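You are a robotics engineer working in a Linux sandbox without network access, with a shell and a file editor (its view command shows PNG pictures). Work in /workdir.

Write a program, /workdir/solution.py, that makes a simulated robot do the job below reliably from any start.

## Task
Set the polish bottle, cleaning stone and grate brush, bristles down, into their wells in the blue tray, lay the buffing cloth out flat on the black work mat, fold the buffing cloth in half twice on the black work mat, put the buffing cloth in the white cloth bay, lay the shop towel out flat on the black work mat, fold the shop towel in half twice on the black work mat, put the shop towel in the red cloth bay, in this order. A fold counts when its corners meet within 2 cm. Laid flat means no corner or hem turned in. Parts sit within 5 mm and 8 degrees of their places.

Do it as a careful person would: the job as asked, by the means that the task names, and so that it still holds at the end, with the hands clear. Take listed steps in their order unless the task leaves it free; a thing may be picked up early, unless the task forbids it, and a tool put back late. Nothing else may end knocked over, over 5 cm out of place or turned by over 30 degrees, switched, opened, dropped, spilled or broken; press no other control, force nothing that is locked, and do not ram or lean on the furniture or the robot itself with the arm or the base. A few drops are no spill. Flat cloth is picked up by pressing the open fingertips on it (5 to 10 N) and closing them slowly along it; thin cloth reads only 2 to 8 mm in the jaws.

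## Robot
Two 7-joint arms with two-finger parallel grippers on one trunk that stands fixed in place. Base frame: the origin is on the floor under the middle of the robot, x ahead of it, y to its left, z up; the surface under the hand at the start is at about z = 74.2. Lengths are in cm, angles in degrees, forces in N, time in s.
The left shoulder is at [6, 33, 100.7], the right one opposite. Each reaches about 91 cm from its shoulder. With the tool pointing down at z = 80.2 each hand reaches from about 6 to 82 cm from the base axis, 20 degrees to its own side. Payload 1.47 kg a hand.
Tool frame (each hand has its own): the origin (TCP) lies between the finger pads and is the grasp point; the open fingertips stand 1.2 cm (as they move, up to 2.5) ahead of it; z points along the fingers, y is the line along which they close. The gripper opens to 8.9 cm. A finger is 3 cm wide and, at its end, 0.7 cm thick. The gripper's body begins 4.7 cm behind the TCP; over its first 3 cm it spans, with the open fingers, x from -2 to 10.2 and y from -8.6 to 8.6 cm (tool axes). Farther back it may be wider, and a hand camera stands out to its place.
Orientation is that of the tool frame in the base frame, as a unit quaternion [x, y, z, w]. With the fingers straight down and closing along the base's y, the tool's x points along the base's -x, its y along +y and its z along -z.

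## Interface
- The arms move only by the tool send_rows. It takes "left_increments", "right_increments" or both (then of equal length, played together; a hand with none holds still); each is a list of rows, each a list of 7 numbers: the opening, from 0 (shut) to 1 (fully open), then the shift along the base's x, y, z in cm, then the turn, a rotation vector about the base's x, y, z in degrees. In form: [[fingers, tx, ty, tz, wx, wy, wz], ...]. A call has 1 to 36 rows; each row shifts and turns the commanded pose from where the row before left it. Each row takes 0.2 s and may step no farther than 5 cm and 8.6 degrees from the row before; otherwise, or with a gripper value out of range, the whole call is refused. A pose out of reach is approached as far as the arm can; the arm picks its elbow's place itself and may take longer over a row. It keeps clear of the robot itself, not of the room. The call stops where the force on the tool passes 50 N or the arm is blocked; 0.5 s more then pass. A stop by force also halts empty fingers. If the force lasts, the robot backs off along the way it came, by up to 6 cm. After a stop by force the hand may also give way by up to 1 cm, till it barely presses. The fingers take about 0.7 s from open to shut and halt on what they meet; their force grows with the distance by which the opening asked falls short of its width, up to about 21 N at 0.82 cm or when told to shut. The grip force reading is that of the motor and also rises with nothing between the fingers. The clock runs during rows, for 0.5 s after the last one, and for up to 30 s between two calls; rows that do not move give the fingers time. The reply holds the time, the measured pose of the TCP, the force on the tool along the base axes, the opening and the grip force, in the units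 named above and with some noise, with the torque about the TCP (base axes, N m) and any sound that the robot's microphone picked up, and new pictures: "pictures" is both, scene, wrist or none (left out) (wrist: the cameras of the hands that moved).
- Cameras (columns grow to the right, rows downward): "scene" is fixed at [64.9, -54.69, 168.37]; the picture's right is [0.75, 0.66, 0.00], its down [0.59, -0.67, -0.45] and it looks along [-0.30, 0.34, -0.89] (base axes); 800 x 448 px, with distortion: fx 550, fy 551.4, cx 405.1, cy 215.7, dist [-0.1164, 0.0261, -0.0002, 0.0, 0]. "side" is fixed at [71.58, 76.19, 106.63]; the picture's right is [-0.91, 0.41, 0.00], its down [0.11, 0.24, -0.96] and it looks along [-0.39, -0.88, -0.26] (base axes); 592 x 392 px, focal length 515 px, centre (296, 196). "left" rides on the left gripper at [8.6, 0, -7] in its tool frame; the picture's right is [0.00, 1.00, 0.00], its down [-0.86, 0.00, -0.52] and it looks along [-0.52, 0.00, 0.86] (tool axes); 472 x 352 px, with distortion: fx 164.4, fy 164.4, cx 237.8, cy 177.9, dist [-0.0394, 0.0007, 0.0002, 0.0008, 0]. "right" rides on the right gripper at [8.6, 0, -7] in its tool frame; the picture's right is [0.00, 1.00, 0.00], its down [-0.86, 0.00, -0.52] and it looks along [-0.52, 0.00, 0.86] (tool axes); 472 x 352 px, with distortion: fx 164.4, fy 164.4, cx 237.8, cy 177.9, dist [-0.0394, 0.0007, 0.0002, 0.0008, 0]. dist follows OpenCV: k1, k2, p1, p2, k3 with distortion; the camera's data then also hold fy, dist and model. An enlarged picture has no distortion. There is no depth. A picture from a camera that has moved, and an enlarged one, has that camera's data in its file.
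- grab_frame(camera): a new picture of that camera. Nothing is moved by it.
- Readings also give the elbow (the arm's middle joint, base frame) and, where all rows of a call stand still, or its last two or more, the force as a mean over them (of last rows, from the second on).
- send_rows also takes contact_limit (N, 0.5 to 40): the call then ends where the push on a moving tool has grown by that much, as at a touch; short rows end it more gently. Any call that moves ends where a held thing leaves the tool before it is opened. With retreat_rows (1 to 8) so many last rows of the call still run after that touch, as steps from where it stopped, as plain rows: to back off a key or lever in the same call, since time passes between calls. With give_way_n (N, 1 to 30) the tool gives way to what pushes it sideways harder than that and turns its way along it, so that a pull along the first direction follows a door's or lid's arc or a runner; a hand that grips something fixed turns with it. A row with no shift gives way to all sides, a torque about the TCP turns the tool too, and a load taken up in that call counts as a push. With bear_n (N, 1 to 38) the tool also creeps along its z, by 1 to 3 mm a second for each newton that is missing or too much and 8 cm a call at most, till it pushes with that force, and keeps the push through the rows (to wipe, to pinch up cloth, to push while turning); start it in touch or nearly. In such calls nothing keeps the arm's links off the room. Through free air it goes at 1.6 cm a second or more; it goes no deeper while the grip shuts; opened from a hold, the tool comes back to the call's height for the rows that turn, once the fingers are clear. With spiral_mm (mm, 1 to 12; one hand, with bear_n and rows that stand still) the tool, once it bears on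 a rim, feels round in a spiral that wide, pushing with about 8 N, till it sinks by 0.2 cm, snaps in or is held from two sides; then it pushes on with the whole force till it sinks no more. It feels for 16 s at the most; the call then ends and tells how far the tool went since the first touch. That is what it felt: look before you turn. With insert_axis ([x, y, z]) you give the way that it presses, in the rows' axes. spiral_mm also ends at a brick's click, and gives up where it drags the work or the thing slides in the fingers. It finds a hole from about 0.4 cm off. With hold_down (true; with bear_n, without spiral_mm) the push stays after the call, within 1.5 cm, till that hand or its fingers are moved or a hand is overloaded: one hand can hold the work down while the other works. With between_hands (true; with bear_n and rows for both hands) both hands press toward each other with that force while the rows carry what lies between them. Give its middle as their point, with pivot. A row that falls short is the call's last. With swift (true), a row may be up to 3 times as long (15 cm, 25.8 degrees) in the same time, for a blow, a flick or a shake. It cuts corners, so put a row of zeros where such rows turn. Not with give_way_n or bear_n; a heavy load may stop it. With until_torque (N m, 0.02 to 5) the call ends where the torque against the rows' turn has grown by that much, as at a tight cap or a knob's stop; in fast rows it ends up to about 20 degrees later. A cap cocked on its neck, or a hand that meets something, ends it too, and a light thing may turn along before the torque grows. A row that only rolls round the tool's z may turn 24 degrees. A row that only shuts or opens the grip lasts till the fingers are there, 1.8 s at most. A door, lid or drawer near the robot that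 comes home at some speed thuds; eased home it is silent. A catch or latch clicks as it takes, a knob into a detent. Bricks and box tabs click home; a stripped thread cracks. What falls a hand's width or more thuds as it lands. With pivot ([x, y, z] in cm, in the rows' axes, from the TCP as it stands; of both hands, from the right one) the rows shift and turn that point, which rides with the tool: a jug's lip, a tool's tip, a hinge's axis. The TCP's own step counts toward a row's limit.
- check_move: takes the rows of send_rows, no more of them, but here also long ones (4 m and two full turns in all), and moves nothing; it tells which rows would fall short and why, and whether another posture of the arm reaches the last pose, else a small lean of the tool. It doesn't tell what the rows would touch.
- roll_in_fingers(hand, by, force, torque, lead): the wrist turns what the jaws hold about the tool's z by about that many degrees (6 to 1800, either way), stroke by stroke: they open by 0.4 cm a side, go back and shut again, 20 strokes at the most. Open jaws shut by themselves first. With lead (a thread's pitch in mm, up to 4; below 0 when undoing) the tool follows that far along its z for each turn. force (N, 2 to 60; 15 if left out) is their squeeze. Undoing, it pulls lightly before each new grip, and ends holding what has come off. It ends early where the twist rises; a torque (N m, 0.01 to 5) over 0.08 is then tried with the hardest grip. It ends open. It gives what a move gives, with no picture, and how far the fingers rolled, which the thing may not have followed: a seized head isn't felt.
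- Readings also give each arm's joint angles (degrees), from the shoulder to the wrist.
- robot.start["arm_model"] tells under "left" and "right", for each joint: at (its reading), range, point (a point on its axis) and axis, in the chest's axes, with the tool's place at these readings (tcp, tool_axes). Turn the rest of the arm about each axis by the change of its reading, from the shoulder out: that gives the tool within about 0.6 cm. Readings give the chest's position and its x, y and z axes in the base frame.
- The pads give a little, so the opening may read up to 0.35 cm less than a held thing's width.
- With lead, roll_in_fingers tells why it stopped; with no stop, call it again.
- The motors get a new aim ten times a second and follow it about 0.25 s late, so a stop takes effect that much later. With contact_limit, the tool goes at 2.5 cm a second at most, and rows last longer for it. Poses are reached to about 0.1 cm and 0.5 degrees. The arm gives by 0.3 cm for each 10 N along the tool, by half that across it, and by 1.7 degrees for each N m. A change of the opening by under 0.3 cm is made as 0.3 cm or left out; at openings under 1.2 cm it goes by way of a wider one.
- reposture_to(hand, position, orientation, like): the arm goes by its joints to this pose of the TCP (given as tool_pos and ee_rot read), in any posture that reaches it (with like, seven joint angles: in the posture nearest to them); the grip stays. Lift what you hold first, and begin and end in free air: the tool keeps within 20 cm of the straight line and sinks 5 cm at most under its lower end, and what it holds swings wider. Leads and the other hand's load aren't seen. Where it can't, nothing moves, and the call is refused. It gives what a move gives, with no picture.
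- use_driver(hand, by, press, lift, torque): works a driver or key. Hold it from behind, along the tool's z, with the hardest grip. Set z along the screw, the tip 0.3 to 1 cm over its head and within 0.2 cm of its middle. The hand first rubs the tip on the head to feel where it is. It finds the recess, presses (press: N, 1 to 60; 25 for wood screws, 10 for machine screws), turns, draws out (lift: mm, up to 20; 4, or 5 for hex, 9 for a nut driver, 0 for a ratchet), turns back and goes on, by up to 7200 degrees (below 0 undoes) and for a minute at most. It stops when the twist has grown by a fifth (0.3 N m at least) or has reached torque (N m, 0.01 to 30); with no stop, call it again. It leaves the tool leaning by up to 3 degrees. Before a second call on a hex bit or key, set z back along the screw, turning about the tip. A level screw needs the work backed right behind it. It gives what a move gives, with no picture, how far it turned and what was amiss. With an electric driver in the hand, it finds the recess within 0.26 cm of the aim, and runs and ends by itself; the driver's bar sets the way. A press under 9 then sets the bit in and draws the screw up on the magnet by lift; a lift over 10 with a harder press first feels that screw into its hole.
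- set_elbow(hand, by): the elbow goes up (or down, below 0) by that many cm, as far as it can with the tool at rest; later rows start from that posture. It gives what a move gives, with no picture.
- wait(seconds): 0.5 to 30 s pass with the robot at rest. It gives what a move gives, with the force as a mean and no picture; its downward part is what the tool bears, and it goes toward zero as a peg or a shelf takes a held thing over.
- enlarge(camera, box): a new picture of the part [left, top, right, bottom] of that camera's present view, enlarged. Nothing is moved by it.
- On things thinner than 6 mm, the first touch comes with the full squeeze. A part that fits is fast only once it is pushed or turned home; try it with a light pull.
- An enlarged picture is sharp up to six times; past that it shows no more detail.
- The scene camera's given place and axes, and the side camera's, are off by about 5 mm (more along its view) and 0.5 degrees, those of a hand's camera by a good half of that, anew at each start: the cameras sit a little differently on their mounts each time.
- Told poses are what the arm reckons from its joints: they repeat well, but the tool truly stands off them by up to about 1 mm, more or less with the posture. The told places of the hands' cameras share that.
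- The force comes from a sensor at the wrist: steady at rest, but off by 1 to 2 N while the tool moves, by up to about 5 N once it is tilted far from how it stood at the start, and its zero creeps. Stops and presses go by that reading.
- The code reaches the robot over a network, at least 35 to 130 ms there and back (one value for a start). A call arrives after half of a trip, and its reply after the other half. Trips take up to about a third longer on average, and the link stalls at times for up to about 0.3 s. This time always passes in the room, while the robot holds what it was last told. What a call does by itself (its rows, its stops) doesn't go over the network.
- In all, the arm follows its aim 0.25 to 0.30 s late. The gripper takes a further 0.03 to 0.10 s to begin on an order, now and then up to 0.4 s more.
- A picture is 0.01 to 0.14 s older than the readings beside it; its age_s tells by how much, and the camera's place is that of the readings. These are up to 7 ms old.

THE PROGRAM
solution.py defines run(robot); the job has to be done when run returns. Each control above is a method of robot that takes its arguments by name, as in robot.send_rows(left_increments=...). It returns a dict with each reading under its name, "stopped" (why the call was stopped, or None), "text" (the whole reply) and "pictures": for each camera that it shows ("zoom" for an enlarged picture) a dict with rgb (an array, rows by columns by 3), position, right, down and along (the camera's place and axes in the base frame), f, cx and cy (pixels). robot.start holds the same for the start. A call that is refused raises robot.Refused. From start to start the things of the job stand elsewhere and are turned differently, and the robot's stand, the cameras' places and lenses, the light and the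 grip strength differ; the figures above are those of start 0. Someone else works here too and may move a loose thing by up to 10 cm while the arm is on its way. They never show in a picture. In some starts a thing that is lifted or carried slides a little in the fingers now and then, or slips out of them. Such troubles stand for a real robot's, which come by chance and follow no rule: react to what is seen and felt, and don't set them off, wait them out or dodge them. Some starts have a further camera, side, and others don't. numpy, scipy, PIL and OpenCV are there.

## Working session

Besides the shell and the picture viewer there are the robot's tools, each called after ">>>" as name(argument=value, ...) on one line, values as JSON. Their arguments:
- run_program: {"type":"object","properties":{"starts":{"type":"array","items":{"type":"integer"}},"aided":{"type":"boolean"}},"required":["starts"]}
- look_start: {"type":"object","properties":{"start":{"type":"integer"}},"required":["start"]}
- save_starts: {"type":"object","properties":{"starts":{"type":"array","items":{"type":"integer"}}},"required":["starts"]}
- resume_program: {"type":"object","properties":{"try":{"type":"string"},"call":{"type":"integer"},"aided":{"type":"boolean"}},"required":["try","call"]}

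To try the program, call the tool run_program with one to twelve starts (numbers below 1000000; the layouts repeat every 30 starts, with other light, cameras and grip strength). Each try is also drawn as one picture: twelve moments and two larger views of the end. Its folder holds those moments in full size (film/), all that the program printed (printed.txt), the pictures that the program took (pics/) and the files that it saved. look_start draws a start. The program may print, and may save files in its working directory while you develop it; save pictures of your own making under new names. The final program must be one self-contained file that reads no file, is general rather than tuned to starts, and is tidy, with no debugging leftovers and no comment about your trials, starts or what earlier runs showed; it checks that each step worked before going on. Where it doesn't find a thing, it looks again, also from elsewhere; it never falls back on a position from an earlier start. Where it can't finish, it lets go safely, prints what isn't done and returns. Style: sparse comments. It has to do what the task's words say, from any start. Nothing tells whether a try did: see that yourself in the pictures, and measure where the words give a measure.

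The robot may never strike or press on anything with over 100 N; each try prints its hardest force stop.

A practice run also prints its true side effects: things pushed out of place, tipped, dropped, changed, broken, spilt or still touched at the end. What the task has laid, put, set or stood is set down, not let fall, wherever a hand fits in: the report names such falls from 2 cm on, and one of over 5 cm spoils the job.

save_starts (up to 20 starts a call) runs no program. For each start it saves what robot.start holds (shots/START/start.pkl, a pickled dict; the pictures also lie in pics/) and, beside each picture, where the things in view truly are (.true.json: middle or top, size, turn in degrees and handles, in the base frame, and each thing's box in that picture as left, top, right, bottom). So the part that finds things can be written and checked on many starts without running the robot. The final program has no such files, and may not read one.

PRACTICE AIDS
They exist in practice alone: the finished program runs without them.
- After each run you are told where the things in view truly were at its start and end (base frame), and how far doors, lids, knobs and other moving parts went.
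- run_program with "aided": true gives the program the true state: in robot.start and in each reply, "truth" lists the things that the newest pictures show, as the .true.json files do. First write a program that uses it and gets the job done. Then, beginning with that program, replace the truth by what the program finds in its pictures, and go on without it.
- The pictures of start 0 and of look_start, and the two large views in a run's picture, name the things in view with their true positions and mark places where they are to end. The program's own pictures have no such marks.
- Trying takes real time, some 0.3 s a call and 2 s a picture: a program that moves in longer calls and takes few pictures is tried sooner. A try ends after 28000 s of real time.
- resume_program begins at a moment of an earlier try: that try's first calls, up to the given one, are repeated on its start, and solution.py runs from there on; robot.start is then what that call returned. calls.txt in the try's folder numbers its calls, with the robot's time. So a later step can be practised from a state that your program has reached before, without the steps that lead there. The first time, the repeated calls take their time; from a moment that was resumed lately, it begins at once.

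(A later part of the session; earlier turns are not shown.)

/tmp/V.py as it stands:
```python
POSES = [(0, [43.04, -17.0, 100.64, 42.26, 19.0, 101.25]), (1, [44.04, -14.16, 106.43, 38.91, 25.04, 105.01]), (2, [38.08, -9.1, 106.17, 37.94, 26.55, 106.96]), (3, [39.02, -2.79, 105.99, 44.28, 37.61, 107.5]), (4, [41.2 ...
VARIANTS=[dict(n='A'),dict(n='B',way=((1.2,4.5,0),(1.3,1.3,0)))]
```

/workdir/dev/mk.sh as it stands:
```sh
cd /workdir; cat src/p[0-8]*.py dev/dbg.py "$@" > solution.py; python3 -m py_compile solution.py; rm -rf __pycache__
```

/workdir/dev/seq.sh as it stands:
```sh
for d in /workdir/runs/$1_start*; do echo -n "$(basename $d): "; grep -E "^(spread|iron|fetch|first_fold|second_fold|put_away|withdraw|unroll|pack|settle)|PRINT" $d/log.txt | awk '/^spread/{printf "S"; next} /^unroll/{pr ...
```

```bash
cd /workdir; sed -n 245,300p src/p6_cloth.py; cat src/p2_things.py; cat dev/mv.sh; cat dev/r8.py
```

```text
        self.fly({'right': (wide['to'] + 5 * UP, grip.yaw)}, 86)
        if self.cloth.bite < BITE:
            self.pinch({'right': Grip(grip.edge, grip.out, grip.yaw, 1, 1.7)})
        else:
            self.go('right', over, dict(wide, rows=3))
            self.go('right', dict(rows=3), dict(by=(narrow['to'] - wide['to']) * (1, 1, 0), width=1.2, rows=5), bear_n=6, may_empty=True)
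        self.go('right', dict(by=vec(grip.out * .4, 1.5), width=1.8, rows=2), dict(z=84, lean=(0, 0)), may_empty=True)

    def smooth_off(self, ahead, strokes):
        """Lets a turned-over edge go, strokes it open with the trailing fingers by these lengths, and presses it down to these heights."""
        paths = {}
        for h, (length, height) in strokes.items():
            low = MAT + finger_reach(2.4) + height
            paths[h] = [dict(by=vec(ahead * .8, 0), width=2.4, rows=2),
                        dict(by=vec(ahead * (length - 2.2), 0), z=low + 1, lean=self.lean(h) - ahead * (self.lean(h) @ ahead), rows=3),
                        dict(by=vec(ahead * 1.2, 0), z=low + .4, rows=3), dict(by=vec(ahead * .2, 0), z=low, rows=3), dict(rows=2),
                        dict(by=vec(ahead * .3, 1), rows=2), dict(z=82)]
        self.move(paths, may_empty=True)

    def first_fold(self, sheet):
        """Far corners onto near corners."""
        self.flat = sheet
        self.crimp(sheet)
        self.pinch(self.aim(sheet, self.far_grips))
        self.check_pinch(HANDS)
        self.move({h: [dict(by=vec(-sheet.outs[1] * 1.5, 3))] for h in HANDS}, step=2)
        half = self.tighten(1.5)
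        out = sheet.outs[3]
        goal = sheet.corners[[NEAR_LEFT, NEAR_RIGHT]].mean(0) - out * .3
        self.last_seen = goal - out * CLOTH / 4
        self.carry_hem(half, [(vec(goal - out * s, z), bearing(-out) + 1.4, lean) for s, z, lean in FLIP], step=2)
        self.smooth_off(out, {h: (3.5, .15) for h in HANDS})

    def true_up(self, sheet):
        """Draws the upper layer back, with two fingertips near the crease, if it stands well out over the lower one."""
        corners = {'right': NEAR_RIGHT, 'left': NEAR_LEFT}
        misses = {h: sheet.corners[k] - self.lower_corner(sheet, k) for h, k in corners.items()}
        if max(map(norm, misses.values())) < 1.9:
            return False
        spots = {h: sheet.corners[k] - vec(9.5, 3.5) @ sheet.ways_out(k) for h, k in corners.items()}
        self.fly({h: (vec(spot, 84), 90 + 180 * SIDE[h]) for h, spot in spots.items()}, 86)
        self.press_drag({h: ([(spot, 1), (spot, .3)], 90 + 180 * SIDE[h]) for h, spot in spots.items()},
                        {h: -.8 * miss + (0, .2) for h, miss in misses.items()}, 2)
        return True

    def second_fold(self, sheet, bite):
        """Right end onto left end. The hands lean apart, to have room so close together."""
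        start, goal = (self.lower_corner(sheet, k) for k in (NEAR_RIGHT, NEAR_LEFT))
        out, far = sheet.outs[0], leftward(sheet.outs[0])
        bites, leans = {'left': BITE, 'right': bite}, {'left': -14, 'right': 12}
        self.pinch(self.aim(sheet, lambda s: {'right': Grip(s.edge(start + far * INSET, out), out, bearing(far), 2, bite)}), TUNE['bear'])
        HOOK(self, 'right')
        inset = (self.place('right')[:2] - start) @ far
        if not (.17 if self.cloth.bite < BITE else .25) < self.opening('right') < .7:
            raise Trouble('the two layers are not both in the fingers')
        self.go('right', dict(by=vec(-far * .65, 0), z=77.3, lean=far * 15, rows=3))
class Part:
    """A part's own frame lies in its middle, x along its length, z up when it stands as it should."""

    def __init__(self, name, size, well, model, tint, grip_height):
        self.name, self.size, self.well, self.model = name, vec(size), vec(well), model
        self.tint, self.grip_height = tint, grip_height

    def resting(self, xy, angle, lie, floor=MAT):
        axes = turn(0, 0, angle) @ turn(LIES[lie])
        return Pose(vec(xy, floor + np.abs(axes[2]) @ self.size / 2), axes)


LIES = {'upright': (0, 0, 0), 'side': (90, 0, 0), 'end': (0, 90, 0), 'back': (180, 0, 0)}
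BOTTLE = Part('polish bottle', (3.8, 3.8, 11.9), (-12.78, 9.58), Model([
    layers((circle(1.15), 4.25), (circle(1.15), 5.95)),
    layers((circle(1.75), -5.95), (circle(1.9), -5.7), (circle(1.9), 2.7), (circle(1.7), 3.5), (circle(1.1), 4.2))]), 'blue', 7.6)
STONE = Part('cleaning stone', (7.1, 3.1, 4.2), (-4.08, 9.58), Model(faces=box_faces(7.05, 3.05, 4.2)), 'grey', 4.2)
BRUSH = Part('grate brush', (14.1, 2.9, 3.8), (9.42, 9.58), Model([
    layers((rectangle(14.1, 2.2), -.3), (rectangle(14.1, 2.9), .1), (rectangle(14.1, 2.9), 1.5), (rectangle(14.1, 2.2), 1.9))]), 'tan', 4.2)
PARTS = (BOTTLE, STONE, BRUSH)
WELL_RIMS = [circle(1.97, BOTTLE.well, 24), rectangle(7.27, 3.3, STONE.well), rectangle(14.3, 3.1, BRUSH.well)]
WELLS = Model(rings=[layers((rim, 0)) for rim in WELL_RIMS])
TRAY_RIM = rectangle(36.4, 25.2)
TRAY_HULL = layers((TRAY_RIM, TABLE - STRIP), (TRAY_RIM, 0), (rectangle(36.4, 18.8, (0, -3.2)), TRAY_TOP - STRIP))
MAT_RIM = rectangle(36, 33.6)
WORK_MAT = Model(rings=[layers((MAT_RIM, 0))], spacing=1)
WHITE_BAY, RED_BAY, BAY_SIZE = vec(-9, -3.2), vec(9, -3.2), vec(17.6, 18)


def figures(part):
    """For each way a part can lie: its height above the floor, edges and colours as seen from above, and the turns to try."""
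    half, whole = np.arange(0, 180, 7.5), np.arange(0, 360, 7.5)
    if part is BOTTLE:
        stripes = [(rectangle(1.3, 1.6, (5.1, 0)), 'blue'), (rectangle(.6, 1.6, (3.6, 0)), 'white'),
                   (rectangle(.5, 2.4, (2.3, 0)), 'blue'), (rectangle(6, 2.4, (-2, 0)), 'white')]
        return {'upright': (11.9, [circle(1.15, sides=6)], [(circle(.8), 'blue')], [0]), 'end': (3.3, [], stripes, whole)}
    if part is STONE:
        return {lie: (z, [rectangle(a, b)], [(rectangle(a - 1.4, b - 1.4), 'grey')], half)
                for lie, (a, b, z) in {'upright': (7.1, 3.1, 4.2), 'side': (7.1, 4.2, 3.1), 'end': (4.2, 3.1, 7.1)}.items()}
    block = rectangle(14.1, 2.2, (0, -.8))
    return {'upright': (3.6, [rectangle(14.1, 2.9)], [(rectangle(13, 2), 'tan')], half),
            'side': (2.6, [block], [(rectangle(13, 1.4, (0, -.8)), 'tan')], whole),
            'back': (2, [rectangle(14.1, 2.9)], [(rectangle(13, 2.9), 'tan')], half),
            'end': (14.1, [rectangle(2.2, 2.9, (.8, 0))], [(rectangle(1.6, 2.2, (.8, 0)), 'tan')], whole)}


# usage: mv.sh "starts" 'python settings' -> dev build whose variants go by the order of the starts
cd /workdir; python3 - $1 > /tmp/V.py <<'G'
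import sys, pickle
out = []
for i, n in enumerate(sys.argv[1:]):
    s = pickle.load(open(f'/workdir/shots/{n}/start.pkl', 'rb')); out.append((i, list(s['right_tool_pos']) + list(s['left_tool_pos'])))
print('POSES =', out)
G
echo "$2" >> /tmp/V.py; sh dev/mk.sh ${3:-dev/r8.py} /tmp/V.py
trace(Folder, 'unroll', 'crimp', 'true_up', 'square_up', 'withdraw', 'iron', 'scoop', 'settle', 'lift_packet')
STAGE = ['']
J = lambda a: str(np.round(a, 1).tolist()).replace(' ', '')
def line4(cloth):
    c = true(cloth); D = np.linalg.norm(c[:, None] - c, axis=-1); H = np.linalg.norm((c[:, None] - c)[..., :2], axis=-1)
    return f'c0 {J(c[0])} rel {J(c[1:] - c[0])} max {D.max():.1f} xy {H.max():.1f}'
def SEEN(b, what, *a):
    c = true(b.cloth)[:, :2]
    if what == 'corners':
        ends, bottom, ways, gap, shift = a
        log('RESULT   corners', f'gap {gap:.1f} shift {J(shift)} err c0 {J(ways @ (bottom - c[0]))}', *[f'c{k + 1} {J(e - ways @ (c[k + 1] - bottom))}' for k, e in enumerate(ends)])
    else: log('RESULT  ', what, *[x if isinstance(x, str) else J(x) for x in a])
def HOOK(b, what, *a):
    if what == 'close': log('CLOSE2', b.cloth.tint, STAGE[0], a[0], CALLS[0], a[1].round(2).tolist(), a[2].round(3).tolist()); return
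    if what in ('scooped', 'over'):
        tr(b); log('RESULT', b.cloth.tint, what, '#%d' % CALLS[0], line4(b.cloth))
        if what == 'over' and PEEK: peek(b, b.place('right') - 7 * UP, 11, 'scene')
        return
    if what in ('loose', 'drawn', 'closed') and PEEK:
        tr(b); log('RESULT', b.cloth.tint, what, '#%d' % CALLS[0], line4(b.cloth), b.force('right'))
    if what in ('loose', 'drawn'): return
    if what == 'right': zoom(b, 'right', (170, 130, 302, 230))
    log('RESULT   hook', what, 'op', b.opening('right'), b.opening('left'), 'gf', b.now['right_gripper_force'])
def STEP(b, what, s):
    cloth = b.cloth; STAGE[0] = what
    if s is None: tr(b)
    c = true(cloth); D = np.linalg.norm(c[:, None] - c, axis=-1)
    if what in ('fold2', 'bay', 'square'): line = line4(cloth)
    elif what == 'fold1': line = f'{J(c[2] - c[1])} {J(c[3] - c[0])} max {max(D[1, 2], D[0, 3]):.1f}'
    else: line = f"open {TRUTH[cloth.name]['lies_open']} top {TRUTH[cloth.name]['top_z']} {J(c)}"
    log('RESULT', cloth.tint, what, '#%d' % CALLS[0], line)
    if s: log('RESULT   seen', f'area {s.area:.0f} sides {s.sides.round(1)} gaps {s.gaps.round(1)} corners {J(s.corners)}'); state(b)
PEEK = False
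def run(robot):
    b = Folder(Spy(robot)); BENCH[0] = b; MOST[0] = 12
    v = min(POSES, key=lambda p: norm(vec(p[1]) - vec(robot.start['right_tool_pos'], robot.start['left_tool_pos'])))[0]; TUNE.update(VARIANTS[v % len(VARIANTS)]); log('RESULT variant', VARIANTS[v % len(VARIANTS)]); CLOTHS[1].bite = TUNE['bite']
    try:
        views = b.survey()
        for part in PARTS: b.stow(part, views)
        b.park('right'); b.calibrate_left(); state(b)
        for cloth in CLOTHS: log('RESULT packed', b.pack(cloth))
        b.back_off()
    except Exception: print(traceback.format_exc()[-100:]); log(traceback.format_exc())
```

```bash
cd /workdir; cat src/p4_parts.py
```

```text
# ---------------------------------------------------------------- the tray and the parts

NUDGES = .15 * np.array([(0, 0), (1, 0), (-1, 0), (0, 1), (0, -1), (2, 0), (-2, 0), (1, 1), (-1, -1), (1, -1), (-1, 1), (0, 2), (0, -2)])


class Bench(Body):
    def __init__(self, robot):
        super().__init__(robot)
        self.tray = self.mat = None
        self.seated, self.loose = [], {}

    def in_tray(self, xy, z=STRIP):
        return vec(self.tray.apply(vec(xy, 0))[:2], z)

    def park(self, hand):
        place = vec(42, 38, 98) if hand == 'left' else vec(58, self.tray.place[1] + 3, 94)
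        self.fly({hand: (place, SIDE[hand] * 180)})

    def survey(self):
        """Finds the tray and the mat, and from the tray's wells the true place of the right hand's camera."""
        here = self.place('right')
        self.move({'left': [dict(to=vec(42, 38, 100), width=FULL_WIDTH)],
                   'right': [dict(to=vec(max(here[0], 46), max(here[1], -20), 102), width=FULL_WIDTH)]})
        for hand in HANDS:
            self.raise_elbow(hand)
        for spot in (None, (48, -16), (56, -12), (44, -22)):
            views = self.overview(spot, (-90,), 102) if spot else [self.look('right')]
            guesses = self.tray_guesses(views)
            if guesses and self.calibrate_right(guesses[0], views):
                break
        else:
            raise Trouble('the tray is not clearly seen')
        around = self.in_tray((0, 31))[:2]
        for yaw in (-90, -230, -150):
            views = self.overview(around, (yaw,))
            xy, angle, _ = search(views, Grid(around - 36, around + 36, .4), MAT, [MAT_RIM], [], np.arange(-9, 10, 3), 1)[0]
            self.mat, met = fit(views, WORK_MAT, Pose(vec(xy, MAT), turn(0, 0, angle)), reaches=(1.5, .7, .3))
            if met > .35:
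                self.loose = {part: self.candidates(part, views)[0][1] for part in PARTS}
                return views
        raise Trouble('the mat is not clearly seen')

    def calibrate_right(self, guess, views):
        self.tray, mount, fits = guess, self.mounts['right'], []
        for yaw in sorted((-255, -180, -90), key=lambda a: abs(a - self.yaw('right'))):
            self.fly({'right': (self.in_tray((3, 9.5), 96) if yaw == -180 else self.in_tray((2, 11), 92), yaw)})
            views = views + [self.look('right')]
        for guess in self.tray_guesses(views):
            for shift in (0, 1.2, -1.2):
                mount.offset = np.zeros(6)
                fits.append((*fit(views, WELLS, guess.moved(vec(shift, np.zeros(5))), reaches=(.9, .6, .4, .25, .15), mount=mount), mount.offset))
        self.tray, met, offset = max(fits, key=lambda f: f[1], default=(guess, 0, 0))
        mount.offset = offset if met > .65 else np.zeros(6)
        return met > .65

    def tray_guesses(self, views):
        """Likely poses of the tray, sought round its red bay."""
        grid = Grid((10, -75), (95, 10), .25)
        red = np.any([seen & (colour('red', rgb) > .5) for rgb, seen in (view.plan(grid, MAT) for view in views)], axis=0)
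        count, _, stats, centres = cv2.connectedComponentsWithStats(np.uint8(red))
        if count < 2 or stats[1:, 4].max() * grid.cell ** 2 < 50:
            return []
        around = grid.low + centres[1 + stats[1:, 4].argmax()][::-1] * grid.cell - RED_BAY
        patches = [(rectangle(34, 5.5, (0, 9.6)), 'blue'), (rectangle(15, 15, RED_BAY), 'red')]
        found = search(views, Grid(around - 30, around + 30, .25), STRIP + .2, [TRAY_RIM], patches, np.arange(-21, 22, 3))
        return [Pose(vec(xy, STRIP), turn(0, 0, angle)) for xy, angle, _ in found]

    def overview(self, centre, yaws, height=103):
        views = []
        for yaw in yaws:
            self.fly({'right': (vec(max(centre[0] + 4, 47), centre[1], height), yaw)})
            views.append(self.look('right'))
        return views

    def refit_tray(self, busy=None):
        """Follows the tray, which may have been shifted, by its outline and by the wells that are surely empty."""
        model = Model([TRAY_HULL], [ring for ring, part in zip(WELLS.rings, PARTS) if part not in self.seated + [busy]], spacing=.5)
        self.make_way('right')
        for rise in (0, 5):
            views = []
            for xy, z, yaw in (((4, 6), 96, -90), ((4, 11), 94, -180)):
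                self.fly({'right': (self.in_tray(vec(xy) + rise, z + rise), yaw)})
                views.append(self.look('right'))
            fits = [fit(views, model, pose, reaches=(1, .6, .4, .25, .15)) for pose in [self.tray] + self.tray_guesses(views)]
            tray, met = max(fits, key=lambda f: f[1])
            if met > .5:
                self.tray = tray if np.abs(tray.apply(TRAY_HULL) - self.tray.apply(TRAY_HULL)).max() > .2 else self.tray
                return views
        raise Trouble('the tray is not clearly seen')

    def candidates(self, part, views):
        """Ways the part may be lying, the likeliest first."""
        grid, found = Grid(self.mat.place[:2] - (28, 46), self.mat.place[:2] + (36, 34), .25), []
        for lie, (z, rings, patches, angles) in figures(part).items():
            for xy, angle, score in search(views, grid, MAT + z, rings, patches, angles):
                pose, met = fit(views, part.model, part.resting(xy, angle, lie))
                found.append((met * score * (1 if lie == 'upright' else .9), pose, lie))
        return sorted(found, key=lambda f: -f[0])

    def grip_yaw(self, hand, part, pose, lie):
        """The yaw for a grip across the part from above that best clears the bottle in its well."""
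        if part is BOTTLE and lie == 'upright':
            return wrist_yaw(hand, pose.place, 180)
        length = max(pose.axes.T * part.size[:, None], key=lambda a: norm(a[:2]))
        options = {wrist_yaw(hand, pose.place, bearing(length) + a) for a in (0, 180)}

        def cost(yaw):
            x, y, _ = (self.in_tray(BOTTLE.well) - pose.place) @ tool_axes(yaw)
            gap = max(-x - 4, x - 11.5, abs(y) - 7.5) if BOTTLE in self.seated else 9
            return abs(yaw - SIDE[hand] * 180) + 200 * max(4 - gap, 0)
        return min(options, key=cost)

    def hand_for(self, place):
        spare = {h: spare_reach(h, place) for h in HANDS}
        return 'left' if spare['right'] < min(.5, spare['left'] - 2) else 'right'

    def approach(self, part, pose, lie):
        """Hovers over the supposed part, at last closely, and returns the hand and the pose seen from there, or None."""
        hand = self.hand_for(pose.place)
        self.make_way(hand)
        top, views = 2 * pose.place[2] - MAT, []
        for height in (max(top + 6, 91), top + 5):
            self.fly({hand: (vec(pose.place[:2], height), self.grip_yaw(hand, part, pose, lie))}, min(height, 91))
            views.append(self.look(hand))
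            if self.tray_gap(pose.place) < 1:
                pose, met = fit(views, part.model, pose, vec(3, 3, 2, 8, 8, 30), (1.2, .7, .4, .25, .15), floor=STRIP + .3)
            else:
                pose, met = fit(views[-1:], part.model, pose)
            if met < .55:
                return None
            if top + 5 > 90:
                break
        return hand, pose

    def make_way(self, hand):
        other = HANDS[hand == 'left']
        if SIDE[other] * (self.place(other)[1] - (34 if other == 'left' else self.tray.place[1] + 6)) < 0:
            self.park(other)
        if hand == 'left':
            self.calibrate_left()

    def calibrate_left(self):
        mount, views = self.mounts['left'], []
        if mount.offset.any():
            return
        for yaw, z in ((180, 103), (270, 98)):
            self.fly({'left': (vec(self.mat.place[:2] + (0, 8), z), yaw)})
            views.append(self.look('left'))
        fit(views, WORK_MAT, self.mat, HELD_STILL, (1.2, .8, .5, .3), mount)

    def locate(self, part, views):
        """Finds the part, starting from these views, and ends with a hand hovering over it."""
        mat = self.mat.place[:2]
        spots = [(mat, (-90, -230)), (mat + (12, 0), (-180,)), (mat + (0, -22), (-180, -90), 96), (mat + (0, 14), (-90,))]
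        for spot in [None] + spots:
            if spot:
                self.make_way('right')
                views = self.overview(*spot)
            for _ in range(3):
                found = self.candidates(part, views) if views else []
                if not found or found[0][0] < .15:
                    break
                seen = self.approach(part, *found[0][1:])
                if seen:
                    return seen + found[0][2:]
                hand = self.hand_for(found[0][1].place)
                self.fly({hand: (vec(self.place(hand)[:2], 98), self.yaw(hand))})
                views = [self.look(hand)]
        raise Trouble(f'the {part.name} is not to be found')

    def take(self, hand, place, yaw, width, lean=(0, 0)):
        back = -tool_axes(yaw, lean)[:, 2]
        clear = np.clip(self.place(hand)[2] - place[2] - .5, 3, 7)
        over = dict(to=place + back * clear, yaw=yaw, lean=lean, width=min(width + 2.2, FULL_WIDTH), rows=2)
        self.go(hand, *([dict(over, z=self.place(hand)[2])] if norm(lean) > 3 else []), over)
        if self.go(hand, dict(to=place), contact_limit=6):
            raise Trouble('the fingers met something on the way down')
        self.go(hand, dict(width=0, rows=4), dict(rows=2))
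        self.check_hold(hand, width)

    def check_hold(self, hand, width):
        if abs(self.opening(hand) - width + .05) > .4:
            raise Trouble('the part is not in the fingers')

    def set_down(self, hand, height):
        """Lowers what the hand holds till it rests, as it should at this height of the TCP, and lets go."""
        for limit in (3, 4, 6):
            self.go(hand, dict(z=height - 1.2), contact_limit=limit, may_empty=True)
            if self.place(hand)[2] < height + 1 or self.opening(hand) < 1.5:
                break
        self.let_go(hand)

    def let_go(self, hand):
        self.go(hand, dict(width=min(self.opening(hand) + 1.2, FULL_WIDTH), rows=2), dict(rows=2), may_empty=True)
        self.go(hand, dict(by=-5 * self.axes(hand)[:, 2]))

    def clearance(self, part, start, end):
        """How far the way from start to end keeps from the other loose parts."""
        gaps = [99]
        for other, pose in self.loose.items():
            if other is not part and other not in self.seated:
                length = max(pose.axes.T * other.size[:, None], key=lambda a: norm(a[:2]))[:2]
                spine = pose.place[:2] + np.linspace(-.4, .4, 5)[:, None] * length
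                gaps.append(np.linalg.norm(np.linspace(start[:2], end[:2], 30)[:, None] - spine, axis=-1).min() - 1.9)
        return min(gaps)

    def free_spot(self, part):
        """A level place in both hands' reach, with room for the right one to lean far toward its shoulder."""
        def merit(spot):
            out = unit(spot - SHOULDER['right'])
            return min(self.clearance(part, spot - 10 * out, spot + 6 * out), 8) - norm(spot - (49, -2)) / 8
        far_edge, y = self.mat.place[:2] + (MAT_RIM[0, 0], 0)
        spots = Grid((44, y - 6), (63, y + 13), 2).xy.reshape(-1, 2)
        return max((s for s in spots if abs(s[0] - far_edge) > 2.4 and spare_reach('left', vec(s, 80)) > 2 and spare_reach('right', vec(s, 80)) > 11), key=merit)

    def insert(self, part, pose):
        hand, width = 'right', part.size[1]
        place = vec(pose.place[:2], pose.place[2] - part.size[2] / 2 + part.grip_height)
        self.take(hand, place, self.grip_yaw(hand, part, pose, 'upright'), width)
        upright = dict(yaw=bearing(self.tray.axes[:, 0]) - 180, lean=(0, 0))
        off_centre = (place - self.place(hand)) @ self.axes(hand)[:, 0]
        well = self.in_tray(part.well - (off_centre, 0), part.grip_height + STRIP + 2.6)
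        beside = self.in_tray(part.well + (0, 7 + part.size[0] / 5), well[2])
        is_clear = self.clearance(part, place, beside) > part.size[0] / 2 + 1.5 and self.tray_gap(place) > part.size[0] / 2
        high = part.grip_height + MAT + 4.9
        self.go(hand, dict(z=high - 2.4 * is_clear), step=2)
        self.check_hold(hand, width)
        self.go(hand, dict(upright, to=beside, z=high - 2.4 * is_clear), dict(to=beside, rows=2), dict(to=well), dict(rows=2),
                step=1.2 if part is BOTTLE else 2.2)
        self.check_hold(hand, width)
        if not self.sink(hand, well, upright, part.grip_height):
            self.go(hand, dict(z=high + 2), dict(to=beside, z=high + 2), dict(to=vec(self.free_spot(part), high)), step=2.2)
            self.set_down(hand, part.grip_height + MAT)
            raise Trouble('the part did not sink into its well')
        self.let_go(hand)

    def sink(self, hand, well, upright, grip_height):
        """Lowers the held part into its well, trying a little to each side where it meets the rim."""
        rim, home = grip_height + STRIP, grip_height + WELL_FLOOR
        if self.go(hand, dict(upright, to=well, z=rim + .5, rows=5), contact_limit=3):
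            return False
        for nudge in NUDGES:
            spot = well + self.tray.axes @ vec(nudge, 0)
            self.go(hand, dict(z=rim + .4), dict(upright, to=spot, z=rim + .4, rows=2))
            self.go(hand, dict(upright, to=spot, z=home - .8, rows=12), contact_limit=3)
            if self.place(hand)[2] < rim - .6:
                if self.place(hand)[2] > home + .25:
                    self.go(hand, dict(rows=5), bear_n=6)
                return True
        return False

    def tray_gap(self, place):
        return (np.abs((place - self.tray.place) @ self.tray.axes)[:2] - TRAY_RIM[0]).max()

    def is_seated(self, part):
        views = self.refit_tray(part)
        home = part.resting(self.in_tray(part.well)[:2], bearing(self.tray.axes[:, 0]), 'upright', WELL_FLOOR)
        fits = [fit(views, part.model, home, vec(1, 1, rise, 3, 3, 3), (.5, .3, .2, .15), floor=STRIP + .3) for rise in (1, .01)]
        pose, met = max(fits, key=lambda f: f[1])
        top = views[0].sample(views[0].project(pose.apply(layers((circle(.6), part.size[2] / 2))))[0][None])
        is_home = norm(pose.place - home.place) < (.95 if part is BOTTLE else .42) and pose.axes[2, 2] > .99
        return met > .6 and is_home and colour(part.tint, top).mean() > .5

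    def shift(self, hand, part, pose, lie, spin):
        """Carries the part, as it lies, to a free spot and turns it there."""
        yaw = self.grip_yaw(hand, part, pose, lie)
        spot = self.free_spot(part)
        yaw = min((yaw, wrist_yaw(hand, pose.place, yaw + 180)), key=lambda a: abs(a + spin - wrist_yaw(hand, spot, 180)))
        tall = np.abs(pose.axes[2]) @ part.size
        grip = max(min(tall * .62, tall - 2), tall - 4, 2.8)
        place = vec(pose.place[:2], pose.place[2] - tall / 2 + grip)
        lean = reaching_lean(hand, place)
        width = np.abs(tool_axes(yaw)[:, 1] @ pose.axes) @ part.size if part is not BOTTLE else part.size[1]
        self.fly({hand: (vec(place[:2], max(place[2] + 7, 88)), yaw)}, 88)
        self.take(hand, place, yaw, width, lean)
        along = toward(yaw + spin) * (lean @ toward(yaw))
        high = max(place[2] + 1, grip + MAT + 4.9)
        self.go(hand, dict(z=high, lean=reaching_lean(hand, vec(place[:2], high))), dict(to=vec(spot, high), yaw=wrist_yaw(hand, spot, yaw + spin), lean=along), step=2.2)
        self.check_hold(hand, width)
        self.set_down(hand, grip + MAT)

    def rearrange(self, hand, part, pose, lie):
        """One step toward having the part upright within the right hand's reach: a shift, or a quarter tumble."""
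        if lie == 'upright':
            return self.shift(hand, part, pose, lie, 0)
        rising = 2 if abs(pose.axes[2, 2]) < .5 and (part is not BRUSH or lie == 'end') else 0
        tall, wide = np.abs(pose.axes[2]) @ part.size, part.size[rising]
        leans = vec(62, -28) if tall < wide else vec(-28, 62)
        spot = self.free_spot(part)
        out = unit(spot - SHOULDER['right'])
        up = pose.axes[:, rising]
        if (part is STONE or rising == 0) and up[:2] @ out * leans[0] > 0:
            up = -up
        spin = wrap(bearing(-out * leans[0]) - bearing(up))
        if abs(spin) > 15 or norm(spot - pose.place[:2]) > 3 or pose.place[2] - tall / 2 > MAT + .5:
            return self.shift(hand, part, pose, lie, spin)
        out = -unit(up[:2]) * np.sign(leans[0])
        first, last = max(tall / 2, 2.7), max(wide / 2, 2.7)
        place = pose.place + (first - tall / 2) * UP + (last - wide / 2) * up
        yaw = wrist_yaw('right', place, bearing(out) + 180)
        width = np.abs(np.cross(up, UP) @ pose.axes) @ part.size if part is not BOTTLE else part.size[1]
        self.fly({'right': (vec(place[:2], max(place[2] + 7, 88)), yaw)}, 88)
        self.take('right', place, yaw, width, out * leans[0])
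        self.go('right', dict(z=MAT + np.hypot(first, last) + 1.2), dict(lean=out * leans[1]), step=2, spin=6)
        self.check_hold('right', width)
        self.set_down('right', last + MAT)

    def back_off(self):
        """Sets down whatever a hand still holds and lifts both hands clear."""
        for hand in HANDS * 2:
            try:
                if self.width[hand] < .1 and self.opening(hand) > 1.5:
                    self.set_down(hand, MAT + 3)
                here = vec(self.place(hand)[:2], max(self.place(hand)[2], 96))
                if self.width[hand] < FULL_WIDTH or self.place(hand)[2] < 95:
                    self.go(hand, dict(z=max(self.place(hand)[2], 86), width=max(self.width[hand], 3)),
                            dict(to=here, lean=reaching_lean(hand, here)), dict(width=FULL_WIDTH))
            except Trouble as trouble:
                print(f'While backing off: {trouble}')

    def stow(self, part, views):
        for attempt in range(12):
            try:
                hand, pose, lie = self.locate(part, views)
                self.loose[part] = pose
                if lie == 'upright' and norm((pose.place - self.in_tray(part.well))[:2]) < 1 and self.is_seated(part):
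                    break
                if lie != 'upright' or hand != 'right' or spare_reach(hand, pose.place) < .5 or self.tray_gap(pose.place) < 1:
                    self.rearrange(hand, part, pose, lie)
                    self.back_off()
                else:
                    self.insert(part, pose)
                    if self.is_seated(part):
                        break
            except Trouble as trouble:
                print(f'{part.name}: {trouble}')
                self.back_off()
                self.refit_tray(part)
            views = [self.look('right')]
        else:
            raise Trouble(f'the {part.name} is not in its well')
        self.seated.append(part)
```

```bash
cd /workdir; cat dev/f2.py; python3 dev/f2.py towel 104 111 115
```

```text
import sys,re,ast,glob
import numpy as np
J=lambda a:str(np.round(np.array(a)*10).astype(int).tolist()).replace(' ','')
for d in sorted(sum((glob.glob(f'/workdir/runs/{r}_start*') for r in sys.argv[2:]),[])):
    L=open(d+'/log.txt').read().split('\n'); on=False; st=0; n=0
    for l in L:
        if l.startswith('pack ('): on=sys.argv[1] in l
        if not on: continue
        if l.strip().startswith('true [['): c=np.array(ast.literal_eval(l.split()[1]))
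        m=re.search(r' r \[(.*?)\] F(\[.*?\]) op ([\d.]+)',l)
        if m: hand=np.array(m.group(1).split(),float); F=ast.literal_eval(m.group(2)); op=m.group(3)
        if l.startswith('second_fold'): n+=1; st=1; c1=c.copy(); out=f"{d.split('/')[-1][:3]}_{d.split('start')[1]:2} b{l.split()[-1][:3]} top-bot {J(c[2]-c[1])} z1 {J(c[1,2]-74.3)}"
        if n!=1: continue
        if st==1 and 'bear_n' in l: out+=f' F{J(F[1:])} op{op}'; st=2
        if l.startswith('RESULT   hook right'): out+=f' {op} | pinch c1{J(c[1]-hand)} c2{J(c[2]-hand)} dc3{J((c[3]-c1[3])[:2])}'; inner=hand[1]-c1[1,1]; out+=f' in{inner:.1f}'
        if l.startswith('RESULT   behind'): out+=f' | lift c1{J(c[1]-hand)} c2{J(c[2]-hand)} dc3{J((c[3]-c1[3])[:2])}'
        if st==2 and (l.startswith('PRINT') or ' fold2 ' in l):
            print(out, '| FAIL' if l.startswith('PRINT') else f'| end c1{J((c[1]-c[0])[:2])} c2{J((c[2]-c[0])[:2])} dc3{J((c[3]-c1[3])[:2])} {l.split()[-3]}'); st=0
104_0  b2.2 top-bot [-1,3,12] z1 0 F[-88,391] op0.67 | FAIL
104_12 b1.7 top-bot [0,1,13] z1 2 F[-40,115] op0.61 0.23 | pinch c1[-12,0,-14] c2[-19,0,-12] dc3[-1,-1] in1.0 | lift c1[-9,-1,-16] c2[-16,0,-15] dc3[3,-6] | end c1[-1,3] c2[-1,11] dc3[1,-4] 1.2
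104_14 b2.2 top-bot [0,1,11] z1 1 F[-27,47] op0.59 0.23 | pinch c1[-13,2,-13] c2[-20,3,-12] dc3[0,0] in1.3 | lift c1[-9,0,-16] c2[-16,1,-16] dc3[3,-3] | end c1[1,-5] c2[1,0] dc3[1,1] 1.0
104_17 b2.7 top-bot [2,0,1] z1 3 F[-47,123] op0.68 0.25 | pinch c1[-6,1,-5] c2[-7,3,-10] dc3[0,0] in1.8 | lift c1[-4,0,-7] c2[-4,1,-12] dc3[0,-3] | end c1[8,6] c2[9,5] dc3[0,0] 1.1
104_2  b1.7 top-bot [-4,-2,8] z1 3 F[-39,81] op0.8 0.24 | pinch c1[-11,1,-14] c2[-16,2,-13] dc3[-2,-1] in1.0 | lift c1[-8,0,-16] c2[-13,1,-17] dc3[2,-3] | end c1[2,1] c2[9,18] dc3[0,0] 2.4
104_25 b2.7 top-bot [-6,5,12] z1 3 F[-48,79] op0.78 0.3 | pinch c1[-10,2,-13] c2[-20,3,-13] dc3[0,0] in1.9 | lift c1[-7,1,-14] c2[-17,2,-17] dc3[4,-1] | end c1[6,-9] c2[-2,1] dc3[1,0] 1.4
104_3  b2.2 top-bot [0,1,14] z1 3 F[-29,65] op0.76 0.24 | pinch c1[-14,1,-14] c2[-21,3,-15] dc3[-1,-1] in1.3 | lift c1[-11,1,-15] c2[-18,2,-17] dc3[3,-3] | end c1[3,0] c2[3,4] dc3[-1,-1] 0.6
104_4  b2.7 top-bot [-6,3,9] z1 4 F[-3,26] op0.73 0.24 | pinch c1[-9,4,-20] c2[-24,3,-12] dc3[0,0] in1.6 | lift c1[-3,0,-22] c2[-20,1,-18] dc3[8,-4] | end c1[3,-12] c2[-7,-7] dc3[6,-1] 1.5
104_8  b2.7 top-bot [-1,2,13] z1 2 F[-64,110] op0.73 0.23 | pinch c1[-13,2,-13] c2[-20,3,-12] dc3[-3,-5] in1.9 | lift c1[-10,0,-17] c2[-17,2,-17] dc3[-2,-8] | end c1[6,12] c2[2,8] dc3[-6,-8] 1.8
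104_9  b2.2 top-bot [-7,1,1] z1 4 F[-25,47] op0.75 0.23 | pinch c1[-11,1,-12] c2[-16,3,-13] dc3[0,0] in1.5 | lift c1[-8,0,-14] c2[-13,2,-16] dc3[3,-1] | end c1[8,2] c2[14,20] dc3[-1,-1] 2.4
111_0  b2.6 top-bot [4,0,15] z1 2 F[-58,118] op0.9 0.26 | pinch c1[-20,0,-26] c2[-17,1,-13] dc3[-7,-9] in1.7 | lift c1[3,-37,-57] c2[-14,1,-17] dc3[-8,-11] | FAIL
111_1  b2.6 top-bot [-4,-3,11] z1 2 F[-6,16] op0.51 0.23 | pinch c1[-15,-13,-25] c2[-14,1,-12] dc3[-2,-2] in1.6 | lift c1[-1,-36,-55] c2[-11,0,-14] dc3[-1,-6] | FAIL
111_13 b2.6 top-bot [-1,2,13] z1 2 F[-28,39] op0.59 0.23 | pinch c1[-12,2,-15] c2[-16,3,-14] dc3[-6,-10] in1.8 | lift c1[-8,0,-18] c2[-13,1,-17] dc3[-7,-14] | end c1[1,-8] c2[10,14] dc3[-12,-14] 2.8
111_14 b2.6 top-bot [2,1,13] z1 2 F[-17,41] op0.59 0.23 | pinch c1[-15,2,-13] c2[-19,2,-13] dc3[-7,-9] in1.7 | lift c1[-11,0,-16] c2[-16,1,-17] dc3[-11,-14] | end c1[1,3] c2[2,16] dc3[-14,-14] 3.0
111_17 b2.6 top-bot [8,-1,1] z1 4 F[-33,51] op0.76 0.25 | pinch c1[-10,2,-9] c2[1,2,-14] dc3[-5,-5] in1.7 | lift c1[-8,1,-11] c2[4,0,-14] dc3[-8,-10] | end c1[1,-6] c2[18,10] dc3[-11,-10] 3.1
111_18 b2.6 top-bot [-1,1,14] z1 3 F[-18,41] op0.77 0.28 | pinch c1[-8,0,-17] c2[-16,1,-16] dc3[-2,-6] in1.9 | lift c1[-4,-1,-19] c2[-11,-1,-19] dc3[0,-10] | end c1[3,3] c2[2,15] dc3[-4,-10] 2.9
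111_2  b2.6 top-bot [-26,1,16] z1 0 F[-40,69] op0.59 0.2 | pinch c1[0,-15,-28] c2[-26,5,-22] dc3[-1,0] in1.8 | lift c1[25,-32,-57] c2[-19,1,-33] dc3[2,0] | FAIL
111_25 b2.6 top-bot [5,2,14] z1 4 F[-48,68] op0.81 0.3 | pinch c1[-15,2,-14] c2[-22,3,-13] dc3[-1,-2] in1.7 | lift c1[-11,1,-17] c2[-19,2,-18] dc3[-2,-8] | end c1[3,-7] c2[3,5] dc3[-6,-7] 1.3
111_4  b2.6 top-bot [-7,0,0] z1 5 F[-33,42] op0.84 0.24 | pinch c1[-9,2,-12] c2[-20,3,-11] dc3[0,0] in1.7 | lift c1[-5,0,-14] c2[-17,1,-16] dc3[5,-2] | end c1[8,2] c2[1,7] dc3[1,-1] 1.0
111_6  b2.6 top-bot [-1,-1,11] z1 2 F[-24,43] op0.48 0.2 | pinch c1[-16,-12,-25] c2[-17,2,-16] dc3[-2,-5] in1.8 | lift c1[-9,-35,-53] c2[-14,0,-18] dc3[1,-8] | FAIL
111_9  b2.6 top-bot [1,1,12] z1 3 F[-39,49] op0.73 0.23 | pinch c1[-8,1,-16] c2[-13,2,-16] dc3[0,0] in1.7 | lift c1[-5,0,-18] c2[-10,1,-19] dc3[1,-4] | end c1[6,-2] c2[2,4] dc3[-2,-3] 0.9
115_0  b2.7 top-bot [-2,3,13] z1 2 F[-89,248] op0.83 0.29 | pinch c1[-13,2,-14] c2[-16,3,-14] dc3[-4,-9] in2.0 | lift c1[-10,0,-16] c2[-13,1,-17] dc3[-2,-11] | end c1[-1,-15] c2[4,5] dc3[-6,-11] 2.1
115_1  b2.7 top-bot [-1,-3,13] z1 3 F[-44,132] op0.66 0.23 | pinch c1[-13,2,-19] c2[-19,2,-17] dc3[-1,-4] in1.6 | lift c1[-9,0,-21] c2[-15,1,-20] dc3[2,-8] | end c1[-4,2] c2[-6,13] dc3[-2,-8] 1.8
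115_11 b2.7 top-bot [0,-1,12] z1 2 F[-61,119] op0.93 0.22 | pinch c1[-16,2,-14] c2[-19,2,-13] dc3[-4,-9] in1.7 | lift c1[-12,0,-17] c2[-15,1,-17] dc3[-4,-11] | end c1[-3,-10] c2[13,20] dc3[-8,-11] 3.4
115_2  b2.7 top-bot [1,0,14] z1 4 F[-24,56] op0.53 0.27 | pinch c1[-20,-15,-26] c2[-15,3,-10] dc3[-2,-3] in1.8 | lift c1[-4,-37,-53] c2[-13,1,-13] dc3[-2,-7] | FAIL
115_25 b2.7 top-bot [-3,-1,11] z1 2 F[-60,103] op0.96 0.3 | pinch c1[-11,1,-13] c2[-18,2,-11] dc3[0,-1] in1.8 | lift c1[-8,0,-14] c2[-15,1,-14] dc3[6,-4] | end c1[11,1] c2[6,7] dc3[2,-1] 1.3
115_5  b2.7 top-bot [-10,1,8] z1 2 F[-19,94] op0.53 0.27 | pinch c1[-11,1,-13] c2[-21,1,-13] dc3[-4,-8] in1.9 | lift c1[-7,0,-15] c2[-18,1,-17] dc3[1,-11] | end c1[12,10] c2[13,23] dc3[0,5] 2.7
115_9  b2.7 top-bot [1,-1,13] z1 3 F[-39,80] op0.47 0.29 | pinch c1[-12,1,-13] c2[-16,1,-1] dc3[-2,-4] in1.7 | lift c1[-8,1,-15] c2[-13,2,-4] dc3[0,-7] | end c1[3,1] c2[6,14] dc3[-4,-8] 2.9
```

```bash
cd /workdir; cat dev/fs.py; python3 dev/fs.py towel 115 111; python3 dev/fs.py buffing 115; sh dev/seq.sh 115
```

```text
import sys,re,ast,glob
import numpy as np
rows=[]
for d in sorted(sum((glob.glob(f'/workdir/runs/{r}_start*') for r in sys.argv[2:]),[])):
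    L=open(d+'/log.txt').read().split('\n'); on=False; mat=None; st=0
    for l in L:
        if l.startswith('STATE') and mat is None: mat=np.array(ast.literal_eval(l.split(' ',2)[2])['mat'][0][:2])
        if l.startswith('pack ('): on=sys.argv[1] in l; nf=0
        if not on: continue
        if l.startswith('fetch'): nf+=1
        if l.startswith('spread') and st==0: st=1; pre=[float(x) for x in re.search(r'sides \[(.*?)\]',l).group(1).split()]
        if st==1 and l.startswith(' -> aim'): m=re.search(r'right:\[\[(.*?)\] yaw (-?\d+)',l); g=np.array(m.group(1).split(),float); yaw=int(m.group(2))+90
        if st==1 and 'bear_n' in l: m=re.search(r' r \[(.*?)\] F(\[.*?\]) op ([\d.]+)',l); F=ast.literal_eval(m.group(2)); z=float(m.group(1).split()[2]); st=2
        if st==2 and l.startswith(' -> tighten'): half=float(l.split()[-1]); op=re.findall(r'op ([\d.]+)',prev)
        if l.strip().startswith('true [['): last=l
        if st==2 and l.startswith(' -> inspect'):
            s=np.array(ast.literal_eval(re.search(r'corners (\[\[.*?\]\])',l).group(1))); sd=re.search(r'sides \[(.*?)\]',l).group(1).split()
            rows.append((g[1]-mat[1]-16.8, f"{d.split('/')[-1]:12} f{nf} grip x {g[0]-mat[0]:5.1f} off edge {g[1]-mat[1]-16.8:5.1f} yaw {yaw:3} reach {np.hypot(g[0]-6,g[1]+33):.1f} z {z:.2f} F {F} op {op} half {half} pre {pre[0]:.1f} {pre[2]:.1f} -> ang {np.degrees(np.arctan2(s[0,0]-s[3,0],s[3,1]-s[0,1])):5.1f} sides {float(sd[0]):.1f} {float(sd[2]):.1f} {last[last.index('top'):]}")); break
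        prev=l
for r in sorted(rows): print(r[1].replace("'",""))
115_start25  f3 grip x   1.7 off edge  -0.4 yaw -27 reach 70.3 z 76.79 F [2.2, -1.8, 5.9] op [0.22, 0.22] half 12.45 pre 22.4 22.0 -> ang  -0.6 sides 28.4 27.2 top 75.7
111_start18  f3 grip x   6.1 off edge   0.2 yaw -18 reach 70.5 z 76.82 F [5.0, -1.6, 5.9] op [0.24, 1.01] half 12.69 pre 26.0 21.4 -> ang  -1.7 sides 28.3 26.8 top 75.7
111_start25  f3 grip x   0.7 off edge   0.2 yaw -28 reach 70.0 z 76.72 F [2.5, -1.6, 4.9] op [0.22, 1.0] half 12.6 pre 22.7 21.6 -> ang   0.4 sides 28.7 26.6 top 75.6
115_start3   f4 grip x  -0.3 off edge   0.3 yaw -24 reach 69.6 z 76.74 F [3.1, -1.9, 4.8] op [0.24, 0.36] half 12.92 pre 21.4 22.1 -> ang   8.8 sides 21.2 25.6 top 77.0
111_start2   f3 grip x   5.0 off edge   0.4 yaw -24 reach 70.1 z 76.83 F [2.1, -0.8, 5.5] op [0.24, 0.2] half 12.92 pre 22.2 22.0 -> ang  -0.4 sides 25.4 24.0 top 76.2
115_start2   f3 grip x   5.1 off edge   0.4 yaw -24 reach 70.2 z 76.75 F [2.7, -1.7, 6.0] op [0.24, 0.24] half 12.57 pre 22.7 21.9 -> ang   0.0 sides 27.5 25.0 top 76.9
111_start4   f1 grip x  15.6 off edge   0.6 yaw -15 reach 71.8 z 76.62 F [1.7, -0.3, 4.3] op [0.24, 0.77] half 11.5 pre 28.3 26.9 -> ang   1.1 sides 27.6 26.7 top 76.6
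115_start14  f2 grip x   8.9 off edge   0.7 yaw -14 reach 69.5 z 76.69 F [4.1, -0.9, 4.9] op [0.23, 0.23] half 12.19 pre 28.5 21.1 -> ang   8.8 sides 24.0 27.1 top 77.1
115_start0   f1 grip x  17.2 off edge   0.8 yaw -17 reach 65.0 z 76.67 F [4.4, -2.3, 5.9] op [0.26, 1.02] half 12.34 pre 28.1 24.8 -> ang   2.3 sides 27.2 27.0 top 76.1
111_start0   f1 grip x  17.4 off edge   0.8 yaw -17 reach 65.2 z 76.71 F [3.9, -1.8, 5.4] op [0.26, 0.99] half 12.36 pre 28.1 25.1 -> ang   3.1 sides 27.0 27.3 top 76.4
111_start14  f2 grip x   8.9 off edge   0.8 yaw -14 reach 69.6 z 76.74 F [4.4, -1.7, 6.1] op [0.23, 0.2] half 12.33 pre 28.5 21.2 -> ang  -1.0 sides 28.5 26.9 top 75.4
115_start10  f2 grip x   6.6 off edge   0.8 yaw -11 reach 71.2 z 76.69 F [5.4, -1.1, 5.8] op [0.24, 0.2] half 12.06 pre 28.6 21.1 -> ang   8.3 sides 24.2 26.5 top 76.7
111_start9   f3 grip x   6.7 off edge   0.9 yaw -17 reach 71.5 z 76.74 F [4.5, -2.9, 5.8] op [0.23, 1.12] half 12.25 pre 24.2 27.6 -> ang  -0.2 sides 28.5 27.0 top 75.7
111_start17  f1 grip x  14.7 off edge   1.0 yaw -12 reach 71.3 z 76.69 F [4.5, -0.8, 5.1] op [0.25, 0.22] half 11.98 pre 28.4 21.0 -> ang  -1.3 sides 28.1 26.8 top 75.8
115_start9   f3 grip x   6.8 off edge   1.1 yaw -18 reach 71.7 z 76.74 F [0.5, -1.0, 5.9] op [0.23, 0.75] half 12.4 pre 24.2 27.6 -> ang  -0.4 sides 27.9 27.0 top 75.4
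115_start5   f1 grip x  19.6 off edge   1.4 yaw  -8 reach 70.4 z 76.63 F [1.1, -0.2, 5.3] op [0.23, 0.76] half 12.25 pre 28.1 21.3 -> ang   4.3 sides 26.8 26.9 top 76.2
115_start15  f3 grip x  10.1 off edge   1.6 yaw  -5 reach 70.5 z 76.61 F [1.2, 0.3, 6.0] op [0.23, 0.23] half 12.19 pre 27.9 24.8 -> ang -11.1 sides 26.4 23.7 top 75.5
111_start6   f1 grip x  21.1 off edge   1.6 yaw  -7 reach 68.8 z 76.62 F [0.8, -0.4, 5.2] op [0.24, 0.24] half 12.39 pre 27.6 21.5 -> ang   0.2 sides 26.9 26.7 top 75.5
111_start13  f1 grip x  15.0 off edge   1.7 yaw  -9 reach 72.0 z 76.65 F [1.5, -0.7, 6.7] op [0.23, 0.23] half 12.29 pre 28.0 21.5 -> ang  -0.6 sides 27.2 27.1 top 75.5
115_start11  f4 grip x   0.7 off edge   2.0 yaw  -1 reach 71.5 z 76.68 F [1.0, 0.1, 5.5] op [0.22, 0.22] half 12.31 pre 24.2 21.6 -> ang  -2.1 sides 27.5 26.9 top 75.7
115_start1   f1 grip x  14.8 off edge   3.0 yaw  -6 reach 71.5 z 76.60 F [0.9, 0.3, 5.3] op [0.23, 0.23] half 12.16 pre 27.6 21.8 -> ang  -0.4 sides 27.2 27.0 top 75.4
111_start1   f1 grip x  14.9 off edge   3.2 yaw  -6 reach 71.7 z 76.59 F [0.6, -0.1, 5.4] op [0.23, 0.23] half 12.23 pre 27.8 21.8 -> ang  -1.0 sides 27.3 27.1 top 75.4
115_start11  f2 grip x   0.7 off edge   2.1 yaw  -1 reach 71.6 z 76.65 F [0.9, 0.0, 5.3] op [0.18, 0.18] half 12.21 pre 23.4 20.2 -> ang  -0.4 sides 26.3 26.7 top 75.5
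115_start25  f2 grip x   1.1 off edge   2.3 yaw  -5 reach 71.8 z 76.52 F [1.4, 0.1, 6.3] op [0.18, 0.18] half 12.1 pre 22.8 23.6 -> ang  -0.2 sides 26.3 26.5 top 75.6
115_start3   f2 grip x   0.7 off edge   2.3 yaw  -5 reach 71.8 z 76.60 F [1.3, -0.1, 5.6] op [0.2, 0.2] half 12.09 pre 22.2 23.5 -> ang  -1.3 sides 26.4 26.2 top 75.5
115_start1   f0 grip x  -1.7 off edge   2.9 yaw  -2 reach 61.2 z 76.57 F [0.8, 0.0, 4.9] op [0.2, 0.2] half 11.98 pre 17.6 19.9 -> ang   0.4 sides 26.6 26.9 top 75.5
115_start10  f0 grip x  -1.4 off edge   5.1 yaw   0 reach 68.9 z 76.56 F [1.1, -0.1, 5.6] op [0.2, 0.2] half 12.11 pre 17.6 19.5 -> ang   0.2 sides 26.3 26.4 top 75.6
115_start14  f0 grip x   1.0 off edge   5.2 yaw   1 reach 66.8 z 76.60 F [1.3, -0.1, 5.6] op [0.2, 0.2] half 12.02 pre 17.4 19.3 -> ang  -0.4 sides 26.2 26.6 top 75.4
115_start15  f0 grip x  -0.5 off edge   5.8 yaw   1 reach 66.9 z 76.52 F [1.6, 0.0, 5.6] op [0.19, 0.19] half 12.02 pre 17.4 19.7 -> ang   0.0 sides 26.5 26.4 top 75.5
115_start2   f1 grip x  -1.2 off edge   6.2 yaw  -6 reach 71.2 z 76.58 F [1.2, -0.3, 5.5] op [0.2, 0.2] half 11.99 pre 21.0 21.6 -> ang  -1.7 sides 26.5 25.9 top 75.5
115_start9   f0 grip x  -0.9 off edge   6.5 yaw   0 reach 71.4 z 76.56 F [0.7, 0.0, 5.2] op [0.21, 0.21] half 11.96 pre 17.4 19.4 -> ang   0.0 sides 26.2 26.3 top 75.5
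115_start5   f0 grip x  -0.6 off edge   6.6 yaw   1 reach 60.5 z 76.58 F [0.3, -0.1, 4.9] op [0.19, 0.19] half 12.03 pre 17.6 19.6 -> ang  -1.0 sides 26.8 26.6 top 75.6
115_start4   f0 grip x  -0.3 off edge   8.1 yaw   1 reach 64.3 z 76.42 F [1.4, -0.4, 5.7] op [0.21, 0.21] half 11.96 pre 17.6 19.8 -> ang  -0.4 sides 26.5 26.2 top 75.5
115_start0   f0 grip x  -1.5 off edge   8.7 yaw  -1 reach 57.7 z 76.55 F [1.0, 0.0, 4.5] op [0.19, 0.19] half 12.09 pre 17.8 19.8 -> ang  -0.6 sides 26.6 26.4 top 75.4
115_start0:  | Si12Ps | fSui12Ps
115_start1: ! | Si12Ps | fSi12Ps
115_start10:  | Si12Ps | ffSuSSSSSSSSSSSSSSSS!wS!wSS!wS!
115_start11:  | ffSi12Ps | ffffSi12Ps
115_start14:  | Si12Ps | ffSuuSSSSSSSSSSS!wS!wS!wSS!wS!wS!w!
115_start15:  | Si12Ps | fffS!wSSuSuSuSSuSuSuSSSSSu!
115_start2: ! | fSi12Ps | fffSuSi12!w2Ps
115_start25:  | ffSi12Ps | fffSuSi12Ps
115_start3:  | ffSi12P!wPs | ffffSSSSSSSSSSSSSSSSSSSS!
115_start4:  | Si12!w2!w2!w2!w2!w2!w!
115_start5: !! | Si12Ps | fSS!wi12Ps
115_start9:  | Si12Ps | fffSuui12Ps
```

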